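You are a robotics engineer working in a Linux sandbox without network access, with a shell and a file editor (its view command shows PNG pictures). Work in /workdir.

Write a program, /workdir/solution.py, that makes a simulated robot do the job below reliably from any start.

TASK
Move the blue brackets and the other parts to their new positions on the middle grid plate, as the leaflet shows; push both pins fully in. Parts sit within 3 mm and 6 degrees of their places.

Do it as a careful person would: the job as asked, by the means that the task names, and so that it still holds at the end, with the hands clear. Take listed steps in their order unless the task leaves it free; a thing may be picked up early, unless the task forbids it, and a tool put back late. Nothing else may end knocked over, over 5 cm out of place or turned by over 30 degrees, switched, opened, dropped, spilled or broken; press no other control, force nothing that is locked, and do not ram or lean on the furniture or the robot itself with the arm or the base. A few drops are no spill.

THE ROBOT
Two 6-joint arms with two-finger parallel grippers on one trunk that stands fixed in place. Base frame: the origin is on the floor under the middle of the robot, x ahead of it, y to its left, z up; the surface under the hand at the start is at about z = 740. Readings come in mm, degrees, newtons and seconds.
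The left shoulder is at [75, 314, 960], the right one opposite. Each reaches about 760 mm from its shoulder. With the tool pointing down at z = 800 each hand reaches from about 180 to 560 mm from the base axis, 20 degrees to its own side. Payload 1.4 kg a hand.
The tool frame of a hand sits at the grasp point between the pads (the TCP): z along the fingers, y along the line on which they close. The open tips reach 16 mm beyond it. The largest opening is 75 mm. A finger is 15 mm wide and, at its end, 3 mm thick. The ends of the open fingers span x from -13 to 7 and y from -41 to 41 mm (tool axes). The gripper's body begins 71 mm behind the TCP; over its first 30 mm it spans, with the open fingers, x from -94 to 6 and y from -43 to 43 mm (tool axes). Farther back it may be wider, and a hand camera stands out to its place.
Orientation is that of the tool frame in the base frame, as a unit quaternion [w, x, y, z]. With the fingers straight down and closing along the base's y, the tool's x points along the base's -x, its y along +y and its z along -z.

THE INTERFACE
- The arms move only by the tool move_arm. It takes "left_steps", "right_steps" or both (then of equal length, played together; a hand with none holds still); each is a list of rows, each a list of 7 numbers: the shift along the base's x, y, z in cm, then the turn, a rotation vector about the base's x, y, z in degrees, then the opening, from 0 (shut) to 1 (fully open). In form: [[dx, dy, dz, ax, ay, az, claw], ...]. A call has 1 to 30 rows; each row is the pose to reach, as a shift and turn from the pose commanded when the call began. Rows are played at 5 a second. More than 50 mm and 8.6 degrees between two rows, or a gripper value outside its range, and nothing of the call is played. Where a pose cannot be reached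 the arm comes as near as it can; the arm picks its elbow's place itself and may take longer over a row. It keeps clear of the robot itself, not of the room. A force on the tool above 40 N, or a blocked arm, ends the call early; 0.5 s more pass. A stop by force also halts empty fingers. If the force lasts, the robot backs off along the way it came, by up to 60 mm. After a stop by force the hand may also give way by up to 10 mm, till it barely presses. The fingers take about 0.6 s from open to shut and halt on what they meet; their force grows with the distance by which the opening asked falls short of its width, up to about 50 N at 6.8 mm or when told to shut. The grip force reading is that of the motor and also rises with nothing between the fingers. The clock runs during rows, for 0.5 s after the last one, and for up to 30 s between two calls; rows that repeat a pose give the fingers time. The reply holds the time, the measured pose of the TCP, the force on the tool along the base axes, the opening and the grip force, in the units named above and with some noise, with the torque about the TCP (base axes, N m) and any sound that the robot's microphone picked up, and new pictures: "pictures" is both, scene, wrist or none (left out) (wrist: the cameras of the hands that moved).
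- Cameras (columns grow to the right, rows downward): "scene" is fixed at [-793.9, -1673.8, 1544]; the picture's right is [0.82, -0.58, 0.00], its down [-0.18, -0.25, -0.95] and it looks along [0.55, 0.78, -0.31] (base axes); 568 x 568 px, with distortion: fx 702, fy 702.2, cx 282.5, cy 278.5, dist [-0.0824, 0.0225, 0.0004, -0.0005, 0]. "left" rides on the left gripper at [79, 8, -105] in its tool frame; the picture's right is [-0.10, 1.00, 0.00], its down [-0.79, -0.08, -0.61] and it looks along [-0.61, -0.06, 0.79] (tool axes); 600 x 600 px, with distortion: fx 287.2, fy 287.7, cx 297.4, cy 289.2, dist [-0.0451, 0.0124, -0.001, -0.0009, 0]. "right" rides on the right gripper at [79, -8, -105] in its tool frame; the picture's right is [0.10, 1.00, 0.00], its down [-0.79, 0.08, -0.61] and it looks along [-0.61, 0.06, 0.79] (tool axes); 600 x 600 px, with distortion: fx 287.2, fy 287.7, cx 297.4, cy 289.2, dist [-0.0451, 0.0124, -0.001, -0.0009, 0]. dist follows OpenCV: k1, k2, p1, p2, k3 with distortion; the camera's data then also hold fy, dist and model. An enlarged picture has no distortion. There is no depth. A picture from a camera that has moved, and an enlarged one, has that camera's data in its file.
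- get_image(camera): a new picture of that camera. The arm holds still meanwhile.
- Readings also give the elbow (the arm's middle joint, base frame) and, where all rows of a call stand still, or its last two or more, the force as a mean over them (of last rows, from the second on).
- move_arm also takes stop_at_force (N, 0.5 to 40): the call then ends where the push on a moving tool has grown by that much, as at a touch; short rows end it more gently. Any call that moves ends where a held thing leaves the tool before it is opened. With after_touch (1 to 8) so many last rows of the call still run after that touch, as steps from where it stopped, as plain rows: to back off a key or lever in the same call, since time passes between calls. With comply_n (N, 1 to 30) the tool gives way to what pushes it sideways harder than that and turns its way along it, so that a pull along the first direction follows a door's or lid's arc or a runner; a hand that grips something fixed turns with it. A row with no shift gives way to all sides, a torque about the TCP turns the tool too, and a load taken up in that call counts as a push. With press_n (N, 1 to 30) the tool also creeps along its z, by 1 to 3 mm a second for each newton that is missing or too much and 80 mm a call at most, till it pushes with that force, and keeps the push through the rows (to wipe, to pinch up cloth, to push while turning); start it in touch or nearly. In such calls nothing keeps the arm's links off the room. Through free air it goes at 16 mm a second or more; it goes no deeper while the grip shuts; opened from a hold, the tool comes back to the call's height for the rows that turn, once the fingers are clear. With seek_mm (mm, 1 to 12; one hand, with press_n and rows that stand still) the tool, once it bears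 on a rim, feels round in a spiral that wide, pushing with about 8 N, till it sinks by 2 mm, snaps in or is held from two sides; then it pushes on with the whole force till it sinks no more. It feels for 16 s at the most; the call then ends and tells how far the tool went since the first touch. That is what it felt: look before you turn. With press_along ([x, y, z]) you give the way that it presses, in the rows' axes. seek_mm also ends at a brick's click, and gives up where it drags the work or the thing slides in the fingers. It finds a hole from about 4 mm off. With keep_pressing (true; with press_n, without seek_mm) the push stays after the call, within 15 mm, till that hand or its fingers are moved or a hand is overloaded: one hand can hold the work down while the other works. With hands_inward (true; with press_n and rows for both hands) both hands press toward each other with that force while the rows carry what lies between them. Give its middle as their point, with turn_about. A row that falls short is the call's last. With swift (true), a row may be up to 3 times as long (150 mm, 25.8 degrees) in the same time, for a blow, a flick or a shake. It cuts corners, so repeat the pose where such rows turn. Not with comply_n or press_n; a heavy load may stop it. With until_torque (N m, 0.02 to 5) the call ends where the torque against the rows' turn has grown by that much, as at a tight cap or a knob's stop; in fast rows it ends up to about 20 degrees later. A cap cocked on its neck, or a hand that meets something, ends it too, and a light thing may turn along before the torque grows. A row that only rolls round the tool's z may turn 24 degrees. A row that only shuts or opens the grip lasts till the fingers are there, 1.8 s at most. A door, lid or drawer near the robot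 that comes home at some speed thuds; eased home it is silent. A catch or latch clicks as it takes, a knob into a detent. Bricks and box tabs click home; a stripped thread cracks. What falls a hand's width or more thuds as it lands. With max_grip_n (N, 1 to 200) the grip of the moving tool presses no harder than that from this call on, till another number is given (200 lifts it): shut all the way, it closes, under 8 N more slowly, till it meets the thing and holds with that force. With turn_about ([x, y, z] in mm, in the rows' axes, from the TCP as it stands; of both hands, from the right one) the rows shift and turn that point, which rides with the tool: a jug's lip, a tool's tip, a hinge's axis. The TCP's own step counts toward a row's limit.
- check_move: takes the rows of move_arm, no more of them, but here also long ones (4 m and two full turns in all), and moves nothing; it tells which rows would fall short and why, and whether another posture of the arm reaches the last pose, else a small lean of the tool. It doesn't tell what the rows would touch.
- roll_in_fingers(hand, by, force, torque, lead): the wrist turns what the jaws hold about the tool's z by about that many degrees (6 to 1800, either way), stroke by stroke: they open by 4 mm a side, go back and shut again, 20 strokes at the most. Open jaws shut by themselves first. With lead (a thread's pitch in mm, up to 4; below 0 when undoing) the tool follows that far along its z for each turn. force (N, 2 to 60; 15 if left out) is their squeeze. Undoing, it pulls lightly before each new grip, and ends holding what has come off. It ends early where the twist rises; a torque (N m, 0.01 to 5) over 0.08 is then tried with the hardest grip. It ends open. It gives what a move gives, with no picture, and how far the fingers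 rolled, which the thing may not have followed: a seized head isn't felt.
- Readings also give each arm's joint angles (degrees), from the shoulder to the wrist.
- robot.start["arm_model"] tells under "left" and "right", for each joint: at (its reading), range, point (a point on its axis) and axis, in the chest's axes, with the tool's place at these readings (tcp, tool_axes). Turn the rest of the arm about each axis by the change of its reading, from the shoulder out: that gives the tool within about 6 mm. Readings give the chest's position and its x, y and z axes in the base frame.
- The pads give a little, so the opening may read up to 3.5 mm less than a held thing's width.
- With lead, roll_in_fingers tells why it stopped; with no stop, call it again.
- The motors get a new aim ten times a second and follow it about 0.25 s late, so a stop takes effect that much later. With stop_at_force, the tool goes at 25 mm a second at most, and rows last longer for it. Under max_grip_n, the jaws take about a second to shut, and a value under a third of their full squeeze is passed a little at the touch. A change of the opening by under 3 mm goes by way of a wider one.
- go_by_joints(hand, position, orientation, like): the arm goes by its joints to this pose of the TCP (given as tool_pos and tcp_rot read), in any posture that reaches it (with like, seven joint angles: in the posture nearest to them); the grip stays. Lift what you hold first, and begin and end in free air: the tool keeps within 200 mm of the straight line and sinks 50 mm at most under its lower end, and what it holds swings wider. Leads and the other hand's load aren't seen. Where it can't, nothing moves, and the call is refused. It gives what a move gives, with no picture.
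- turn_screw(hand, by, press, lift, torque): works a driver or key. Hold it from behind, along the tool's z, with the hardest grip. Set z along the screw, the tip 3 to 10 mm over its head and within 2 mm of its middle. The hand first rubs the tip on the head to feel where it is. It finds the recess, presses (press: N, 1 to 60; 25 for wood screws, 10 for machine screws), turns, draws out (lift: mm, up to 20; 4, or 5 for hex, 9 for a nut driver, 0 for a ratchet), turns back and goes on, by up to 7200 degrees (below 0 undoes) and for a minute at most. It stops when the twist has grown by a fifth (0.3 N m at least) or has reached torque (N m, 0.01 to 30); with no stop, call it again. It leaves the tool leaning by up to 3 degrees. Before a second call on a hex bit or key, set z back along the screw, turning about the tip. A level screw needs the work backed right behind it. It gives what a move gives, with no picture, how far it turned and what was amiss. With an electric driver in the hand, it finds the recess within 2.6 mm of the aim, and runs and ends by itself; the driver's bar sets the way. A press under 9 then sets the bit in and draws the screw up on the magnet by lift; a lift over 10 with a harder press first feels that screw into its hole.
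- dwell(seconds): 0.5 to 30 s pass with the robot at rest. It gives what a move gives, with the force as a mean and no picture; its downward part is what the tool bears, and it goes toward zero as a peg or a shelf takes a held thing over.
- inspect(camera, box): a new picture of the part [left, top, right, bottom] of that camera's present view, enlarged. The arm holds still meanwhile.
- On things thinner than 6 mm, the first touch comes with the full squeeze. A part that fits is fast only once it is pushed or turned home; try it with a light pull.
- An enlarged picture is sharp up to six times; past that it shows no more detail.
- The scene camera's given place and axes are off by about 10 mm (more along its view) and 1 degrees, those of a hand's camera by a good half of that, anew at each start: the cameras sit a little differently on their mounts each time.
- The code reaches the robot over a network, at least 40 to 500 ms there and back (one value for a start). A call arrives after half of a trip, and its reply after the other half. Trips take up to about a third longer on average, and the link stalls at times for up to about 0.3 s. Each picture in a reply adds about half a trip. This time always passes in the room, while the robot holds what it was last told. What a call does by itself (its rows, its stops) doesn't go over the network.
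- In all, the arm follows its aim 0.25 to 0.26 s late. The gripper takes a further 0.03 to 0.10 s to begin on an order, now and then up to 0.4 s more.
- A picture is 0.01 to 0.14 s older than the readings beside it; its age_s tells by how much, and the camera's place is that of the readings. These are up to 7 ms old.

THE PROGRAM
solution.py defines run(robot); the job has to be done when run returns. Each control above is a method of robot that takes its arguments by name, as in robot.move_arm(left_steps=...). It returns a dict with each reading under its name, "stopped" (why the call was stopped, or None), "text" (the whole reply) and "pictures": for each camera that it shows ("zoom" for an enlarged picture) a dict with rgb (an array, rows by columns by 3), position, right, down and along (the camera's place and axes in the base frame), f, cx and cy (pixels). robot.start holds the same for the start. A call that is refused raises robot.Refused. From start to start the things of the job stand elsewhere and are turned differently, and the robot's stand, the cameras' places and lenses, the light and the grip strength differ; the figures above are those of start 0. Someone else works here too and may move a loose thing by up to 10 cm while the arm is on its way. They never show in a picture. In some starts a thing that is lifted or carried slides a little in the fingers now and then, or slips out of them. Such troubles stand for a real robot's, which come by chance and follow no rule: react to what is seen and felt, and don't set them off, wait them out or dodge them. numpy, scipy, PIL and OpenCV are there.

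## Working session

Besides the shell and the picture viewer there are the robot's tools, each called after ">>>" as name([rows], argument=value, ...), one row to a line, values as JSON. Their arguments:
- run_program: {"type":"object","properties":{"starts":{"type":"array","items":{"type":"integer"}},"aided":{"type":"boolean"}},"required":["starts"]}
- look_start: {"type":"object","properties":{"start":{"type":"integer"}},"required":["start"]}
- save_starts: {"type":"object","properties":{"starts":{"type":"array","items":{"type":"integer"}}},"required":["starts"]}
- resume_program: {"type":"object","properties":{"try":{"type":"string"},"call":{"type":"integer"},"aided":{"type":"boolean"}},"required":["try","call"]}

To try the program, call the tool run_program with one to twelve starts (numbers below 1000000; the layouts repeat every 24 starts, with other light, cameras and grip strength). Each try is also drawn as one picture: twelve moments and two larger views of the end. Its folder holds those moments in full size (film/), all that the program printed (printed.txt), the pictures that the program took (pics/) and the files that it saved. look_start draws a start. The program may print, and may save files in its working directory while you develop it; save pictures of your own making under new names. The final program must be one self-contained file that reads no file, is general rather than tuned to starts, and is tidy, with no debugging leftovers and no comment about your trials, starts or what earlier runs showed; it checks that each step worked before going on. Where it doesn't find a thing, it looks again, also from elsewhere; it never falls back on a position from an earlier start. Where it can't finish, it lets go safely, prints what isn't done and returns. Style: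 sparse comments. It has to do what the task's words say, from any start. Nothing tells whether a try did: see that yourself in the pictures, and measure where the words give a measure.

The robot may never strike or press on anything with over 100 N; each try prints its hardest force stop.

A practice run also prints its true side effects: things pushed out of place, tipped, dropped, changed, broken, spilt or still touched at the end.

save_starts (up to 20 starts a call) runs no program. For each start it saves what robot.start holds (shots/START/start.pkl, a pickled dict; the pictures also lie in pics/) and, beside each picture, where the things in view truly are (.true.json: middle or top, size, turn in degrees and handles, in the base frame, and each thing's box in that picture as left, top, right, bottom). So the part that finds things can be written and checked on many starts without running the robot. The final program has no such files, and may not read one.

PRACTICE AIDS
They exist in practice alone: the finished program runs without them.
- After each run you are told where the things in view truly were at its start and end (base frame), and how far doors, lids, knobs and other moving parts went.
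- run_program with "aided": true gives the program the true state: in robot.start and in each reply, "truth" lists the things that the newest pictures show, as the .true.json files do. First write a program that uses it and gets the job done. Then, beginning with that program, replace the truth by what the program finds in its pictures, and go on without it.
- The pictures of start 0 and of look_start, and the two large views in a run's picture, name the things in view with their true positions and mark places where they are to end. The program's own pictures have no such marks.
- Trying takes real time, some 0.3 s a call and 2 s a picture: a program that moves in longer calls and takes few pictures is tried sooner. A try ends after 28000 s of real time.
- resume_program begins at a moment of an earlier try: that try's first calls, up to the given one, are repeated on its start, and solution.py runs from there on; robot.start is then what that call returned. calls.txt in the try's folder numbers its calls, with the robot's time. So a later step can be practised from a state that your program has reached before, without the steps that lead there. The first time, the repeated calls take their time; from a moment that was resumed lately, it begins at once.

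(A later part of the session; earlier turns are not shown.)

View /workdir/pics/a.png

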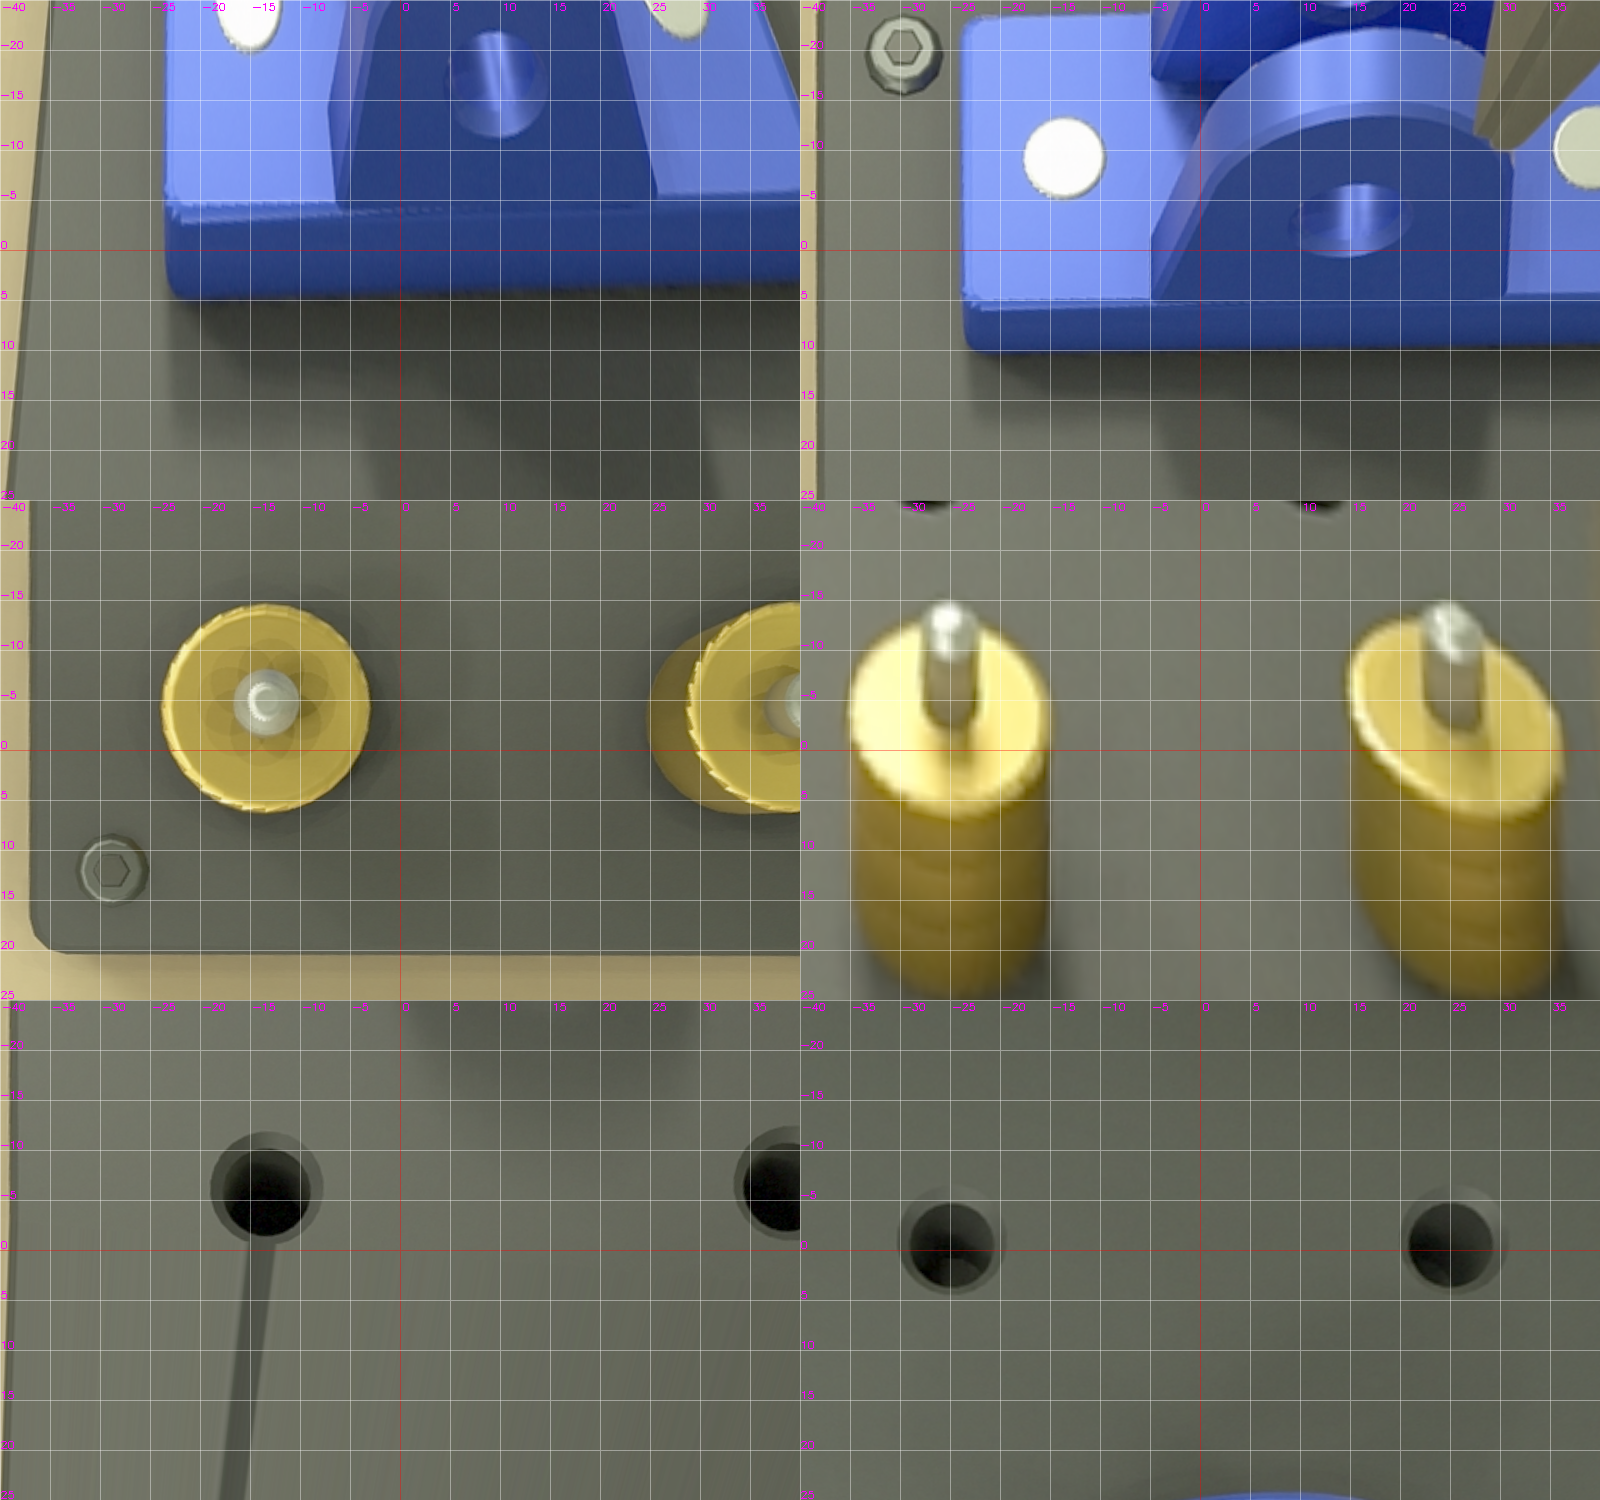

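```bash
cd /workdir && ls && ls runs && cat src/a_head.py src/b_shapes.py src/c_view.py
```

```text
devlib.py
fix.pkl
kin.py
mont.py
pics
runs
shots
solution.py
src
start0
t1.py
t2.py
t3.py
t4.py
t5.py
t6.py
t7.py
t8.py
vis0.py
002_start1
004_start0
005_start0
006_start0
007_start2
008_start1
008_start10
008_start11
008_start12
008_start2
008_start3
008_start4
008_start5
008_start6
008_start7
008_start8
008_start9
009_start10
009_start3
010_start3
"""Rebuilds the test fixture on the middle grid plate, guided by the hand cameras.

Poses are 4x4 matrices in mm. The hole grids fix where a camera truly is; parts are
found by fitting their outlines to the edges in its picture.
"""
import itertools

import cv2
import numpy as np
from scipy.spatial import ConvexHull
from scipy.spatial.transform import Rotation

PITCH = 50.0
UP = np.array([0.0, 0.0, 1.0])


# ---------------------------------------------------------------- poses

def pose(p=(0, 0, 0), turn=(0, 0, 0)):
    T = np.eye(4)
    T[:3, :3] = cv2.Rodrigues(np.radians(np.array(turn, float)))[0]
    T[:3, 3] = p
    return T


def inv(T):
    out = np.eye(4)
    out[:3, :3] = T[:3, :3].T
    out[:3, 3] = -T[:3, :3].T @ T[:3, 3]
    return out


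def apply(T, P):
    return np.asarray(P, float) @ T[:3, :3].T + T[:3, 3]


def nudge(T, d):
    """Shifts by d[:3] and turns by d[3:] degrees about the pose's origin, in base axes."""
    out = pose(T[:3, 3] + d[:3], d[3:] if len(d) > 3 else (0, 0, 0))
    out[:3, :3] = out[:3, :3] @ T[:3, :3]
    return out


def gap(A, B):
    """The nudge that takes B to A."""
    turn = Rotation.from_matrix(A[:3, :3] @ B[:3, :3].T).as_rotvec(degrees=True)
    return np.r_[A[:3, 3] - B[:3, 3], turn]


def norm(v):
    return np.linalg.norm(v, axis=-1)


def unit(v):
    return v / np.maximum(norm(v), 1e-9)[..., None]


def spread(sigmas, T=None):
    """Covariance of a pose from its sigmas along T's axes, or along the base's."""
    A = np.kron(np.eye(2), np.eye(3) if T is None else T[:3, :3])
    return A @ np.diag(np.square(np.array(sigmas, float))) @ A.T


# ---------------------------------------------------------------- shapes

class Solid:
    """A convex piece: its face planes, and its edges with the two faces at each."""

    def __init__(self, points, drawn=True):
        hull = ConvexHull(points)
        self.drawn = drawn
        self.points = hull.points[hull.vertices]
        self.centre = self.points.mean(0)
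        self.radius = norm(self.points - self.centre).max()
        _, first, face = np.unique(np.round(hull.equations, 3) + 0.0, axis=0,
                                   return_index=True, return_inverse=True)
        face = face.ravel()
        self.planes = hull.equations[first]
        edges = np.array([(*np.delete(hull.simplices[i], k), face[i], face[j])
                          for i, row in enumerate(hull.neighbors) for k, j in enumerate(row)
                          if face[i] < face[j]])
        self.ends = hull.points[edges[:, :2]]
        self.faces = edges[:, 2:]

    def depth(self, P):
        """Signed distance of points, below zero inside."""
        return (P @ self.planes[:, :3].T + self.planes[:, 3]).max(-1)

    def blocks(self, eye, P, grow):
        a = self.planes[:, :3] @ eye + self.planes[:, 3] - grow
        b = (P - eye) @ self.planes[:, :3].T
        b[np.abs(b) < 1e-9] = 1e-9
        t = -a / b
        enter = np.where(b < 0, t, 0).max(1)
        leave = np.where(b > 0, t, 1).min(1)
        return enter < np.minimum(leave, 1)

    def outline(self, eye, step):
        """Points on the silhouette, and the outward normals of the sight planes there."""
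        front = self.planes[:, :3] @ eye + self.planes[:, 3] > 0
        ends = self.ends[front[self.faces[:, 0]] != front[self.faces[:, 1]]]
        run = ends[:, 1] - ends[:, 0]
        total = np.r_[0, np.cumsum(norm(run))]
        s = np.arange(step / 2, total[-1], step)
        i = np.searchsorted(total, s) - 1
        P = ends[i, 0] + unit(run[i]) * (s - total[i])[:, None]
        N = unit(np.cross(run[i], P - eye))
        return P, N * np.sign(((P - self.centre) * N).sum(1))[:, None]


class Ring:
    """A circle on a face; tone says whether it is darker (-1) or lighter (1) inside."""

    def __init__(self, centre, radius, tone=0, axis=UP, sunk=0.0):
        self.centre, self.axis = np.array(centre, float), np.array(axis, float)
        self.radius, self.tone, self.sunk = radius, tone, sunk
        self.u = unit(np.cross(self.axis, (1.0, 0.1, 0.2)))
        self.v = np.cross(self.axis, self.u)

    def outline(self, eye, step):
        """As for a solid, plus where the sight lines pass the face above a sunk ring."""
        a = np.linspace(0, 2 * np.pi, int(np.clip(6.3 * self.radius / step, 8, 40)), endpoint=False)
        out = np.outer(np.cos(a), self.u) + np.outer(np.sin(a), self.v)
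        P = self.centre + self.radius * out - self.sunk * self.axis
        N = unit(np.cross(np.cross(self.axis, out), P - eye))
        N *= np.sign((N * out).sum(1))[:, None]
        sight = unit(eye - P)
        rise = sight @ self.axis
        mouth = P + sight * ((self.sunk + 0.3) / np.maximum(rise, 0.05))[:, None]
        seen = rise > 0.2
        if self.sunk:
            seen &= norm(np.cross(mouth - self.centre, self.axis)) < self.radius + 1.3 * self.sunk + 0.3
        return P[seen], N[seen], mouth[seen]


def bevel(profile, lo, hi, c):
    """A convex outline drawn out from lo to hi along z, with chamfered rims."""
    profile = np.array(profile, float)
    side = unit(np.roll(profile, -1, 0) - profile)
    out = np.c_[side[:, 1], -side[:, 0]]
    out *= np.sign(((profile - profile.mean(0)) * out).sum(1))[:, None]
    both = out + np.roll(out, 1, 0)
    inner = profile - c * both / (both * out).sum(1)[:, None]
    return np.vstack([np.c_[ring, np.full(len(ring), z)] for ring, z in
                      ((inner, lo), (profile, lo + c), (profile, hi - c), (inner, hi))])


def arc(r, n=24, lo=0.0, hi=360.0):
    a = np.radians(np.linspace(lo, hi, n, endpoint=hi - lo < 360))
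    return r * np.c_[np.cos(a), np.sin(a)]


def slab(length, width, lo, hi, corner=1.5, c=0.6):
    centres = np.array([(1, 1), (-1, 1), (-1, -1), (1, -1)]) * (length / 2 - corner, width / 2 - corner)
    profile = np.vstack([p + arc(corner, 3, 90 * k, 90 * k + 90) for k, p in enumerate(centres)])
    return bevel(profile, lo, hi, c)


def lathe(*radius_at_z, n=20):
    return np.vstack([np.c_[arc(r, n), np.full(n, z)] for r, z in radius_at_z])


def box(x, y, z):
    return np.array(list(itertools.product(x, y, z)), float)


def peg(x):
    return Solid(lathe((4, 0), (4, -7.5), (2.6, -10), n=12) + (x, 0, 0))


def bore(centre, radius, chamfer=1.0, axis=UP, tone=-1):
    return [Ring(centre, radius, tone, axis, chamfer)]


# ---------------------------------------------------------------- pictures

class View:
    """One picture with its lens, and the pose from which it is believed to be taken."""

    def __init__(self, picture):
        self.rgb = np.asarray(picture["rgb"], np.float32)
        self.smooth = cv2.GaussianBlur(self.rgb, (0, 0), 0.6)
        self.f = np.array([picture["f"], picture.get("fy", picture["f"])], float)
        self.c = np.array([picture["cx"], picture["cy"]], float)
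        self.dist = np.array(picture.get("dist", np.zeros(5)), float)
        axes = np.array([picture["right"], picture["down"], picture["along"]], float).T
        self.read = pose(picture["position"])
        self.read[:3, :3] = Rotation.from_matrix(axes).as_matrix()
        self.T = self.read

    @property
    def eye(self):
        return self.T[:3, 3]

    def project(self, P):
        X = (P - self.eye) @ self.T[:3, :3]
        z = np.maximum(X[..., 2], 1e-3)
        x, y = np.clip(X[..., 0] / z, -2, 2), np.clip(X[..., 1] / z, -2, 2)
        k1, k2, p1, p2, k3 = self.dist
        r = x * x + y * y
        g = 1 + r * (k1 + r * (k2 + r * k3))
        return np.stack([x * g + 2 * p1 * x * y + p2 * (r + 2 * x * x),
                         y * g + p1 * (r + 2 * y * y) + 2 * p2 * x * y], -1) * self.f + self.c

    def inside(self, uv, margin=3):
        size = np.array(self.rgb.shape[1::-1])
        return ((uv > margin) & (uv < size - 1 - margin)).all(-1)

    def rays(self, uv):
        K = np.array([[self.f[0], 0, self.c[0]], [0, self.f[1], self.c[1]], [0, 0, 1]])
        xy = cv2.undistortPoints(np.array(uv, float).reshape(-1, 1, 2), K, self.dist).reshape(-1, 2)
        return unit(np.c_[xy, np.ones(len(xy))] @ self.T[:3, :3].T)

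    def on_level(self, uv, z):
        rays = self.rays(uv)
        return self.eye + rays * ((z - self.eye[2]) / np.minimum(rays[:, 2], -0.02))[:, None]

    def sample(self, uv, image=None):
        uv = uv.astype(np.float32)
        return cv2.remap(self.smooth if image is None else image, uv[..., 0], uv[..., 1],
                         cv2.INTER_LINEAR, borderMode=cv2.BORDER_REPLICATE)
```

```bash
cd /workdir && cat kin.py devlib.py t8.py mont.py && cat solution.py | tail -60
```

```text
import numpy as np, pickle
from scipy.spatial.transform import Rotation as Rot
def rv(v): return Rot.from_rotvec(v,degrees=True).as_matrix()
def Rx(a): return rv([a,0,0])
def Ry(a): return rv([0,a,0])
def Rz(a): return rv([0,0,a])
DOWN=np.diag([-1.,1,-1])
def quat_R(q): return Rot.from_quat([q[1],q[2],q[3],q[0]]).as_matrix()
IDX=[0,1,3,4,5,6]
class Kin:
    def __init__(s,m,chest=(0,0,960)):
        s.at=np.array(m['at'])[IDX]; s.rng=np.array(m['range'])[IDX]
        s.pt=np.array(m['point'])[IDX]+chest; s.ax=np.array(m['axis'])[IDX]; s.ax/=np.linalg.norm(s.ax,axis=1)[:,None]
        s.tcp=np.array(m['tcp'])+chest; s.R=Rot.from_matrix(np.array(m['tool_axes']).T).as_matrix()
    def fk(s,q,full=False):
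        R=np.eye(3);t=np.zeros(3);P=[];A=[]
        for i in range(6):
            P.append(R@s.pt[i]+t);A.append(R@s.ax[i])
            Ri=rv(s.ax[i]*(q[i]-s.at[i])); ti=s.pt[i]-Ri@s.pt[i]
            t=R@ti+t;R=R@Ri
        p=R@s.tcp+t;Rt=R@s.R
        return (p,Rt,np.array(P),np.array(A)) if full else (p,Rt)
    def ik(s,p,R,q0=None,it=60):
        q=s.at.copy() if q0 is None else np.array(q0,float)
        for _ in range(it):
            pp,RR,P,A=s.fk(q,True)
            e=np.r_[p-pp,200*Rot.from_matrix(R@RR.T).as_rotvec()]
            if np.linalg.norm(e)<.01:break
            J=np.r_[np.cross(A,pp-P).T,200*A.T]
            d=np.degrees(np.linalg.solve(J.T@J+30*np.eye(6),J.T@e))
            q=q+d*min(1,15/np.abs(d).max()); q[2]=max(q[2],14.5)
        return q,np.linalg.norm(e)
st=pickle.load(open('/workdir/shots/0/start.pkl','rb'))
K={h:Kin(st['arm_model'][h]) for h in('left','right')}
import numpy as np, pickle, cv2
from scipy.spatial.transform import Rotation as Rot
def rv(v): return Rot.from_rotvec(v,degrees=True).as_matrix()
def Rx(a): return rv([a,0,0])
def Ry(a): return rv([0,a,0])
def Rz(a): return rv([0,0,a])
DOWN=np.diag([-1.,1,-1])
def quat_R(q): return Rot.from_quat([q[1],q[2],q[3],q[0]]).as_matrix()
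def ori(yaw,lean): return Rz(yaw)@Ry(-lean)@DOWN
class Dev:
    def __init__(s,robot):
        s.r=robot; s.last=robot.start; s.log=[]; s.claw={'left':1,'right':1}
    def pose(s,h): return np.array(s.last[h+'_tool_pos']),quat_R(s.last[h+'_tcp_rot'])
    def keep(s,tag,r):
        s.log.append((tag,{k:v for k,v in r.items()})); return r
    def go(s,h,p,R,claw=None,pics='none',tag='',step=35,**kw):
        if claw is not None: s.claw[h]=claw
        p0,R0=s.pose(h); d=np.array(p,float)-p0; w=Rot.from_matrix(R@R0.T).as_rotvec(degrees=True)
        n=int(max(1,np.ceil(np.linalg.norm(d)/step),np.ceil(np.linalg.norm(w)/7)))
        rows=[[*(d*k/n/10),*(w*k/n),s.claw[h]] for k in range(1,n+1)]
        rows.append(rows[-1])
        r=s.r.move_arm(**{h+'_steps':[list(map(float,x)) for x in rows]},pictures=pics,**kw)
        s.last=r
        if r["stopped"] or "reach" in r["text"]: print(tag,h,np.round(p,1),r[h+'_tool_pos'],r[h+'_joint angles'],r[h+'_contact_force'],r[h+'_gripper_width'],r['stopped'],[l for l in r['text'].split('\n') if 'reach' in l])
        return s.keep(tag,r)
    def zoom(s,h,P,half,tag=''):
        c=s.last['pictures'].get(h) or s.pic
        s.pic=c
        R=np.array([c['right'],c['down'],c['along']]); x=R@(np.array(P)-c['position'])
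        u=x[:2]/x[2]*c['f']+[c['cx'],c['cy']]; k=half/x[2]*c['f']
        u=np.clip(u,k,600-k)
        return s.box(h,[u[0]-k,u[1]-k,u[0]+k,u[1]+k],tag)
    def box(s,h,b,tag=''):
        return s.keep(tag,s.r.inspect(camera=h,box=[int(v) for v in b]))
    def save(s): pickle.dump(s.log,open('log.pkl','wb'))
exec(open('src/a_head.py').read()+open('src/b_shapes.py').read()+open('src/c_view.py').read())
import pickle
log=pickle.load(open('runs/006_start0/log.pkl','rb'));fix=pickle.load(open('fix.pkl','rb'))
V={}
for tag,r in log:
    for k,c in r['pictures'].items():
        v=View(c)
        if k!='zoom': base=tag;n=0
        else: n+=1
        if base in fix: v.T=nudge(v.read,fix[base])
        V[base+(str(n) if k=='zoom' else '')]=v
def rect(v,o,a,b,w,h,k,grid=5):
    a=np.array(a,float);b=np.array(b,float)
    u,t=np.meshgrid(np.arange(int(w*k))/k-w/2,np.arange(int(h*k))/k-h/2)
    im=v.sample(v.project(np.array(o)+u[...,None]*a+t[...,None]*b),v.rgb)
    im=(255*(im/255)**.6).astype(np.uint8)
    for g in range(-100,101,grid):
        x=int((g+w/2)*k);y=int((g+h/2)*k)
        o_=im.copy();cv2.line(o_,(x,0),(x,2000),(255,255,255) if g else (255,0,0),1);cv2.line(o_,(0,y),(2000,y),(255,255,255) if g else (255,0,0),1)
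        im=cv2.addWeighted(im,.6,o_,.4,0)
        cv2.putText(im,str(g),(x+2,10),0,.35,(255,0,255));cv2.putText(im,str(g),(0,y-2),0,.35,(255,0,255))
    return im
def save(f,im): cv2.imwrite(f,np.ascontiguousarray(im[...,::-1]))
if __name__=='__main__':
    print(V.keys())
    A=[rect(V['rside1'],[510,-179,780],[1,0,0],[0,0,-1],80,50,10),rect(V['rside1'],[510,-165,768],[1,0,0],[0,-1,0],80,50,10)]
    B=[rect(V['rside2'],[510,-265,778],[1,0,0],[0,-1,0],80,50,10),rect(V['link1'],[510,-265,775],[1,0,0],[0,0,-1],80,50,10)]
    C=[rect(V['rside1'],[510,-215,760],[1,0,0],[0,-1,0],80,50,10),rect(V['lp1'],[535,270,760],[0,-1,0],[-1,0,0],80,50,10)]
    save('pics/a.png',np.vstack([np.hstack(A),np.hstack(B),np.hstack(C)]))
import sys
from PIL import Image
def mont(files,out,cols=2,rot=180,size=None):
    ims=[Image.open(f).convert('RGB').rotate(rot) if isinstance(f,str) else f for f in files]
    if size: ims=[i.resize((size,size),Image.LANCZOS) for i in ims]
    w=max(i.size[0] for i in ims);h=max(i.size[1] for i in ims)
    rows=(len(ims)+cols-1)//cols
    c=Image.new('RGB',(w*cols,h*rows))
    for k,i in enumerate(ims): c.paste(i,(w*(k%cols),h*(k//cols)))
    c.save(out)
if __name__=='__main__':
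    a=sys.argv[1:]
    mont(a[4:],a[0],int(a[1]),int(a[2]),int(a[3]) or None)
import numpy as np, pickle, cv2
from scipy.spatial.transform import Rotation as Rot
def rv(v): return Rot.from_rotvec(v,degrees=True).as_matrix()
def Rx(a): return rv([a,0,0])
def Ry(a): return rv([0,a,0])
def Rz(a): return rv([0,0,a])
DOWN=np.diag([-1.,1,-1])
def quat_R(q): return Rot.from_quat([q[1],q[2],q[3],q[0]]).as_matrix()
def ori(yaw,lean): return Rz(yaw)@Ry(-lean)@DOWN
class Dev:
    def __init__(s,robot):
        s.r=robot; s.last=robot.start; s.log=[]; s.claw={'left':1,'right':1}
    def pose(s,h): return np.array(s.last[h+'_tool_pos']),quat_R(s.last[h+'_tcp_rot'])
    def keep(s,tag,r):
        s.log.append((tag,{k:v for k,v in r.items()})); return r
    def go(s,h,p,R,claw=None,pics='none',tag='',step=35,**kw):
        if claw is not None: s.claw[h]=claw
        p0,R0=s.pose(h); d=np.array(p,float)-p0; w=Rot.from_matrix(R@R0.T).as_rotvec(degrees=True)
        n=int(max(1,np.ceil(np.linalg.norm(d)/step),np.ceil(np.linalg.norm(w)/7)))
        rows=[[*(d*k/n/10),*(w*k/n),s.claw[h]] for k in range(1,n+1)]
        rows.append(rows[-1])
        r=s.r.move_arm(**{h+'_steps':[list(map(float,x)) for x in rows]},pictures=pics,**kw)
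        s.last=r
        if r["stopped"] or "reach" in r["text"]: print(tag,h,np.round(p,1),r[h+'_tool_pos'],r[h+'_joint angles'],r[h+'_contact_force'],r[h+'_gripper_width'],r['stopped'],[l for l in r['text'].split('\n') if 'reach' in l])
        return s.keep(tag,r)
    def zoom(s,h,P,half,tag=''):
        c=s.last['pictures'].get(h) or s.pic
        s.pic=c
        R=np.array([c['right'],c['down'],c['along']]); x=R@(np.array(P)-c['position'])
        u=x[:2]/x[2]*c['f']+[c['cx'],c['cy']]; k=half/x[2]*c['f']
        u=np.clip(u,k,600-k)
        return s.box(h,[u[0]-k,u[1]-k,u[0]+k,u[1]+k],tag)
    def box(s,h,b,tag=''):
        return s.keep(tag,s.r.inspect(camera=h,box=[int(v) for v in b]))
    def save(s): pickle.dump(s.log,open('log.pkl','wb'))
def run(robot):
    d=Dev(robot); h='left'
    def mv(rows,tag): d.last=d.keep(tag,robot.move_arm(left_steps=[[float(v) for v in r]+[0.]*(6-len(r))+[1.] for r in rows]))
    def dw(n,s=.5):
        for i in range(n): d.last=d.keep('dwell',robot.dwell(seconds=s))
    try:
        d.go(h,[450,250,900],ori(-30,15))
        p=[500.,100.,840.];R=ori(-30,25);q=Rot.from_matrix(R).as_quat()
        d.last=d.keep('joints',robot.go_by_joints(hand=h,position=p,orientation=[float(v) for v in q[[3,0,1,2]]]))
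        dw(5); dw(2,3)
        mv([[.1]],'x+1'); dw(4)
        for i in range(4): mv([[0]],'zero')
        mv([[0]]*10,'zero10');mv([[0]]*10,'zero10')
        mv([[0,0,-.1*k] for k in range(1,11)],'z-10 slow'); dw(4)
        for i in range(3): mv([[0]]*3,'zero3')
        mv([[0,0,.1*k] for k in range(1,11)]+[[0,0,1]]*5,'z+10 slow hold'); dw(2)
        mv([[1,0,0]]*8,'x+10 hold');dw(2)
        mv([[0,1,0]]*15,'y+10 hold');dw(2)
        mv([[0,0,-1]]*30,'z-10 hold');dw(2)
    finally: d.save()
```

```bash
cd /workdir && ls start0/pics pics runs/006_start0 runs/006_start0/pics runs/008_start1 runs/009_start3 && cat shots/0/pics/000_scene.true.json | head -c 3000
```

```text
pics:
a.png
b.png

runs/006_start0:
calls.txt
film
film.png
log.pkl
pics
printed.txt
solution.py

runs/006_start0/pics:
000_left.json
000_left.png
000_right.json
000_right.png
000_scene.json
000_scene.png
002_right.json
002_right.png
003_zoom.json
003_zoom.png
004_zoom.json
004_zoom.png
006_right.json
006_right.png
007_zoom.json
007_zoom.png
009_right.json
009_right.png
011_right.json
011_right.png
013_right.json
013_right.png
015_zoom.json
015_zoom.png
016_zoom.json
016_zoom.png
017_right.json
017_right.png
018_zoom.json
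018_zoom.png
022_left.json
022_left.png
023_zoom.json
023_zoom.png
024_left.json
024_left.png
026_zoom.json
026_zoom.png
028_left.json
028_left.png
030_zoom.json
030_zoom.png
031_left.json
031_left.png
032_zoom.json
032_zoom.png
033_left.json
033_left.png

runs/008_start1:
calls.txt
film
film.png
log.pkl
pics
printed.txt
solution.py

runs/009_start3:
calls.txt
film
film.png
log.pkl
pics
printed.txt
solution.py

start0/pics:
000_left.json
000_left.png
000_right.json
000_right.png
000_scene.json
000_scene.png
{"time_s": 0.0, "things": [{"name": "fork bracket", "centre": [485.0, 270.0, 774.0], "size": [70.0, 28.0, 47.0], "yaw": -90.0, "tilt": 0, "foot_top_z": [750.0, 797.0]}, {"name": "fork bracket", "centre": [510.0, -165.0, 774.0], "size": [70.0, 28.0, 47.0], "yaw": 0.0, "tilt": 0, "foot_top_z": [750.0, 797.0], "box": [323, 305, 345, 322]}, {"name": "fork bracket", "centre": [610.0, 345.0, 774.0], "size": [70.0, 28.0, 47.0], "yaw": 0.0, "tilt": 0, "foot_top_z": [750.0, 797.0], "box": [256, 261, 274, 274]}, {"name": "riser", "centre": [635.0, -240.0, 765.0], "size": [74.0, 28.0, 30.0], "yaw": -90.0, "tilt": 0, "foot_top_z": [750.0, 780.0], "box": [370, 305, 393, 320]}, {"name": "riser", "centre": [610.0, 245.0, 765.0], "size": [74.0, 28.0, 30.0], "yaw": 0.0, "tilt": 0, "foot_top_z": [750.0, 780.0], "box": [270, 270, 291, 281]}, {"name": "rest pillar", "centre": [485.0, -265.0, 768.0], "size": [20.0, 20.0, 37.0], "yaw": -90.0, "tilt": 0, "foot_top_z": [750.0, 787.0], "box": [346, 321, 354, 331]}, {"name": "rest pillar", "centre": [535.0, -265.0, 768.0], "size": [20.0, 20.0, 37.0], "yaw": -90.0, "tilt": 0, "foot_top_z": [750.0, 787.0], "box": [360, 317, 366, 327]}, {"name": "test strip", "centre": [664.0, 437.0, 755.0], "size": [130.0, 50.0, 6.0], "yaw": 19.0, "tilt": 0, "foot_top_z":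 [752.0, 758.0], "box": [256, 259, 277, 270]}, {"name": "drilled link", "centre": [491.0, -387.0, 753.0], "size": [180.0, 12.0, 26.0], "yaw": -26.0, "tilt": 0, "foot_top_z": [740.0, 766.0], "box": [350, 337, 412, 352]}, {"name": "clevis pin", "centre": [490.0, 468.0, 764.0], "size": [16.0, 16.0, 54.0], "yaw": -102.0, "tilt": 107, "foot_top_z": [748.0, 779.0], "box": [212, 266, 225, 273]}, {"name": "clevis pin", "centre": [480.0, 421.0, 764.0], "size": [16.0, 16.0, 54.0], "yaw": -102.0, "tilt": 107, "foot_top_z": [748.0, 779.0], "box": [216, 269, 230, 278]}, {"name": "pin cradle", "centre": [486.0, 444.0, 751.0], "size": [90.0, 56.0, 23.0], "yaw": -102.0, "tilt": 0, "foot_top_z": [740.0, 763.0], "box": [211, 268, 230, 281]}]}
```

View /workdir/start0/pics/000_scene.png

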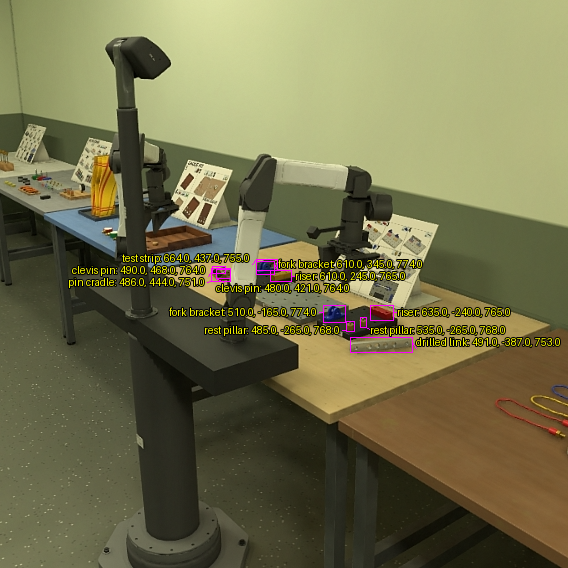

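```bash
cd /workdir && P=runs/006_start0/pics && python3 mont.py pics/a.png 3 180 600 $P/002_right.png $P/006_right.png $P/011_right.png $P/017_right.png $P/022_left.png $P/028_left.png && python3 mont.py pics/b.png 3 180 500 $P/003_zoom.png $P/004_zoom.png $P/007_zoom.png $P/015_zoom.png $P/016_zoom.png $P/018_zoom.png $P/023_zoom.png $P/026_zoom.png $P/030_zoom.png && python3 -c "
import pickle
for t,r in pickle.load(open('runs/006_start0/log.pkl','rb')): print(t,list(r['pictures']),end='; ')
"
```

```text
 []; rp ['right']; br ['zoom']; pil ['zoom']; rp2 ['right']; red ['zoom'];  []; mid ['right']; mid2 ['right'];  []; rside ['right']; br ['zoom']; pil ['zoom']; link ['right']; link ['zoom'];  [];  []; pins ['left']; pins ['zoom']; pins2 ['left']; pins ['zoom'];  []; strip ['left']; strip ['zoom']; lp ['left']; br ['zoom']; midl ['left']; 
```

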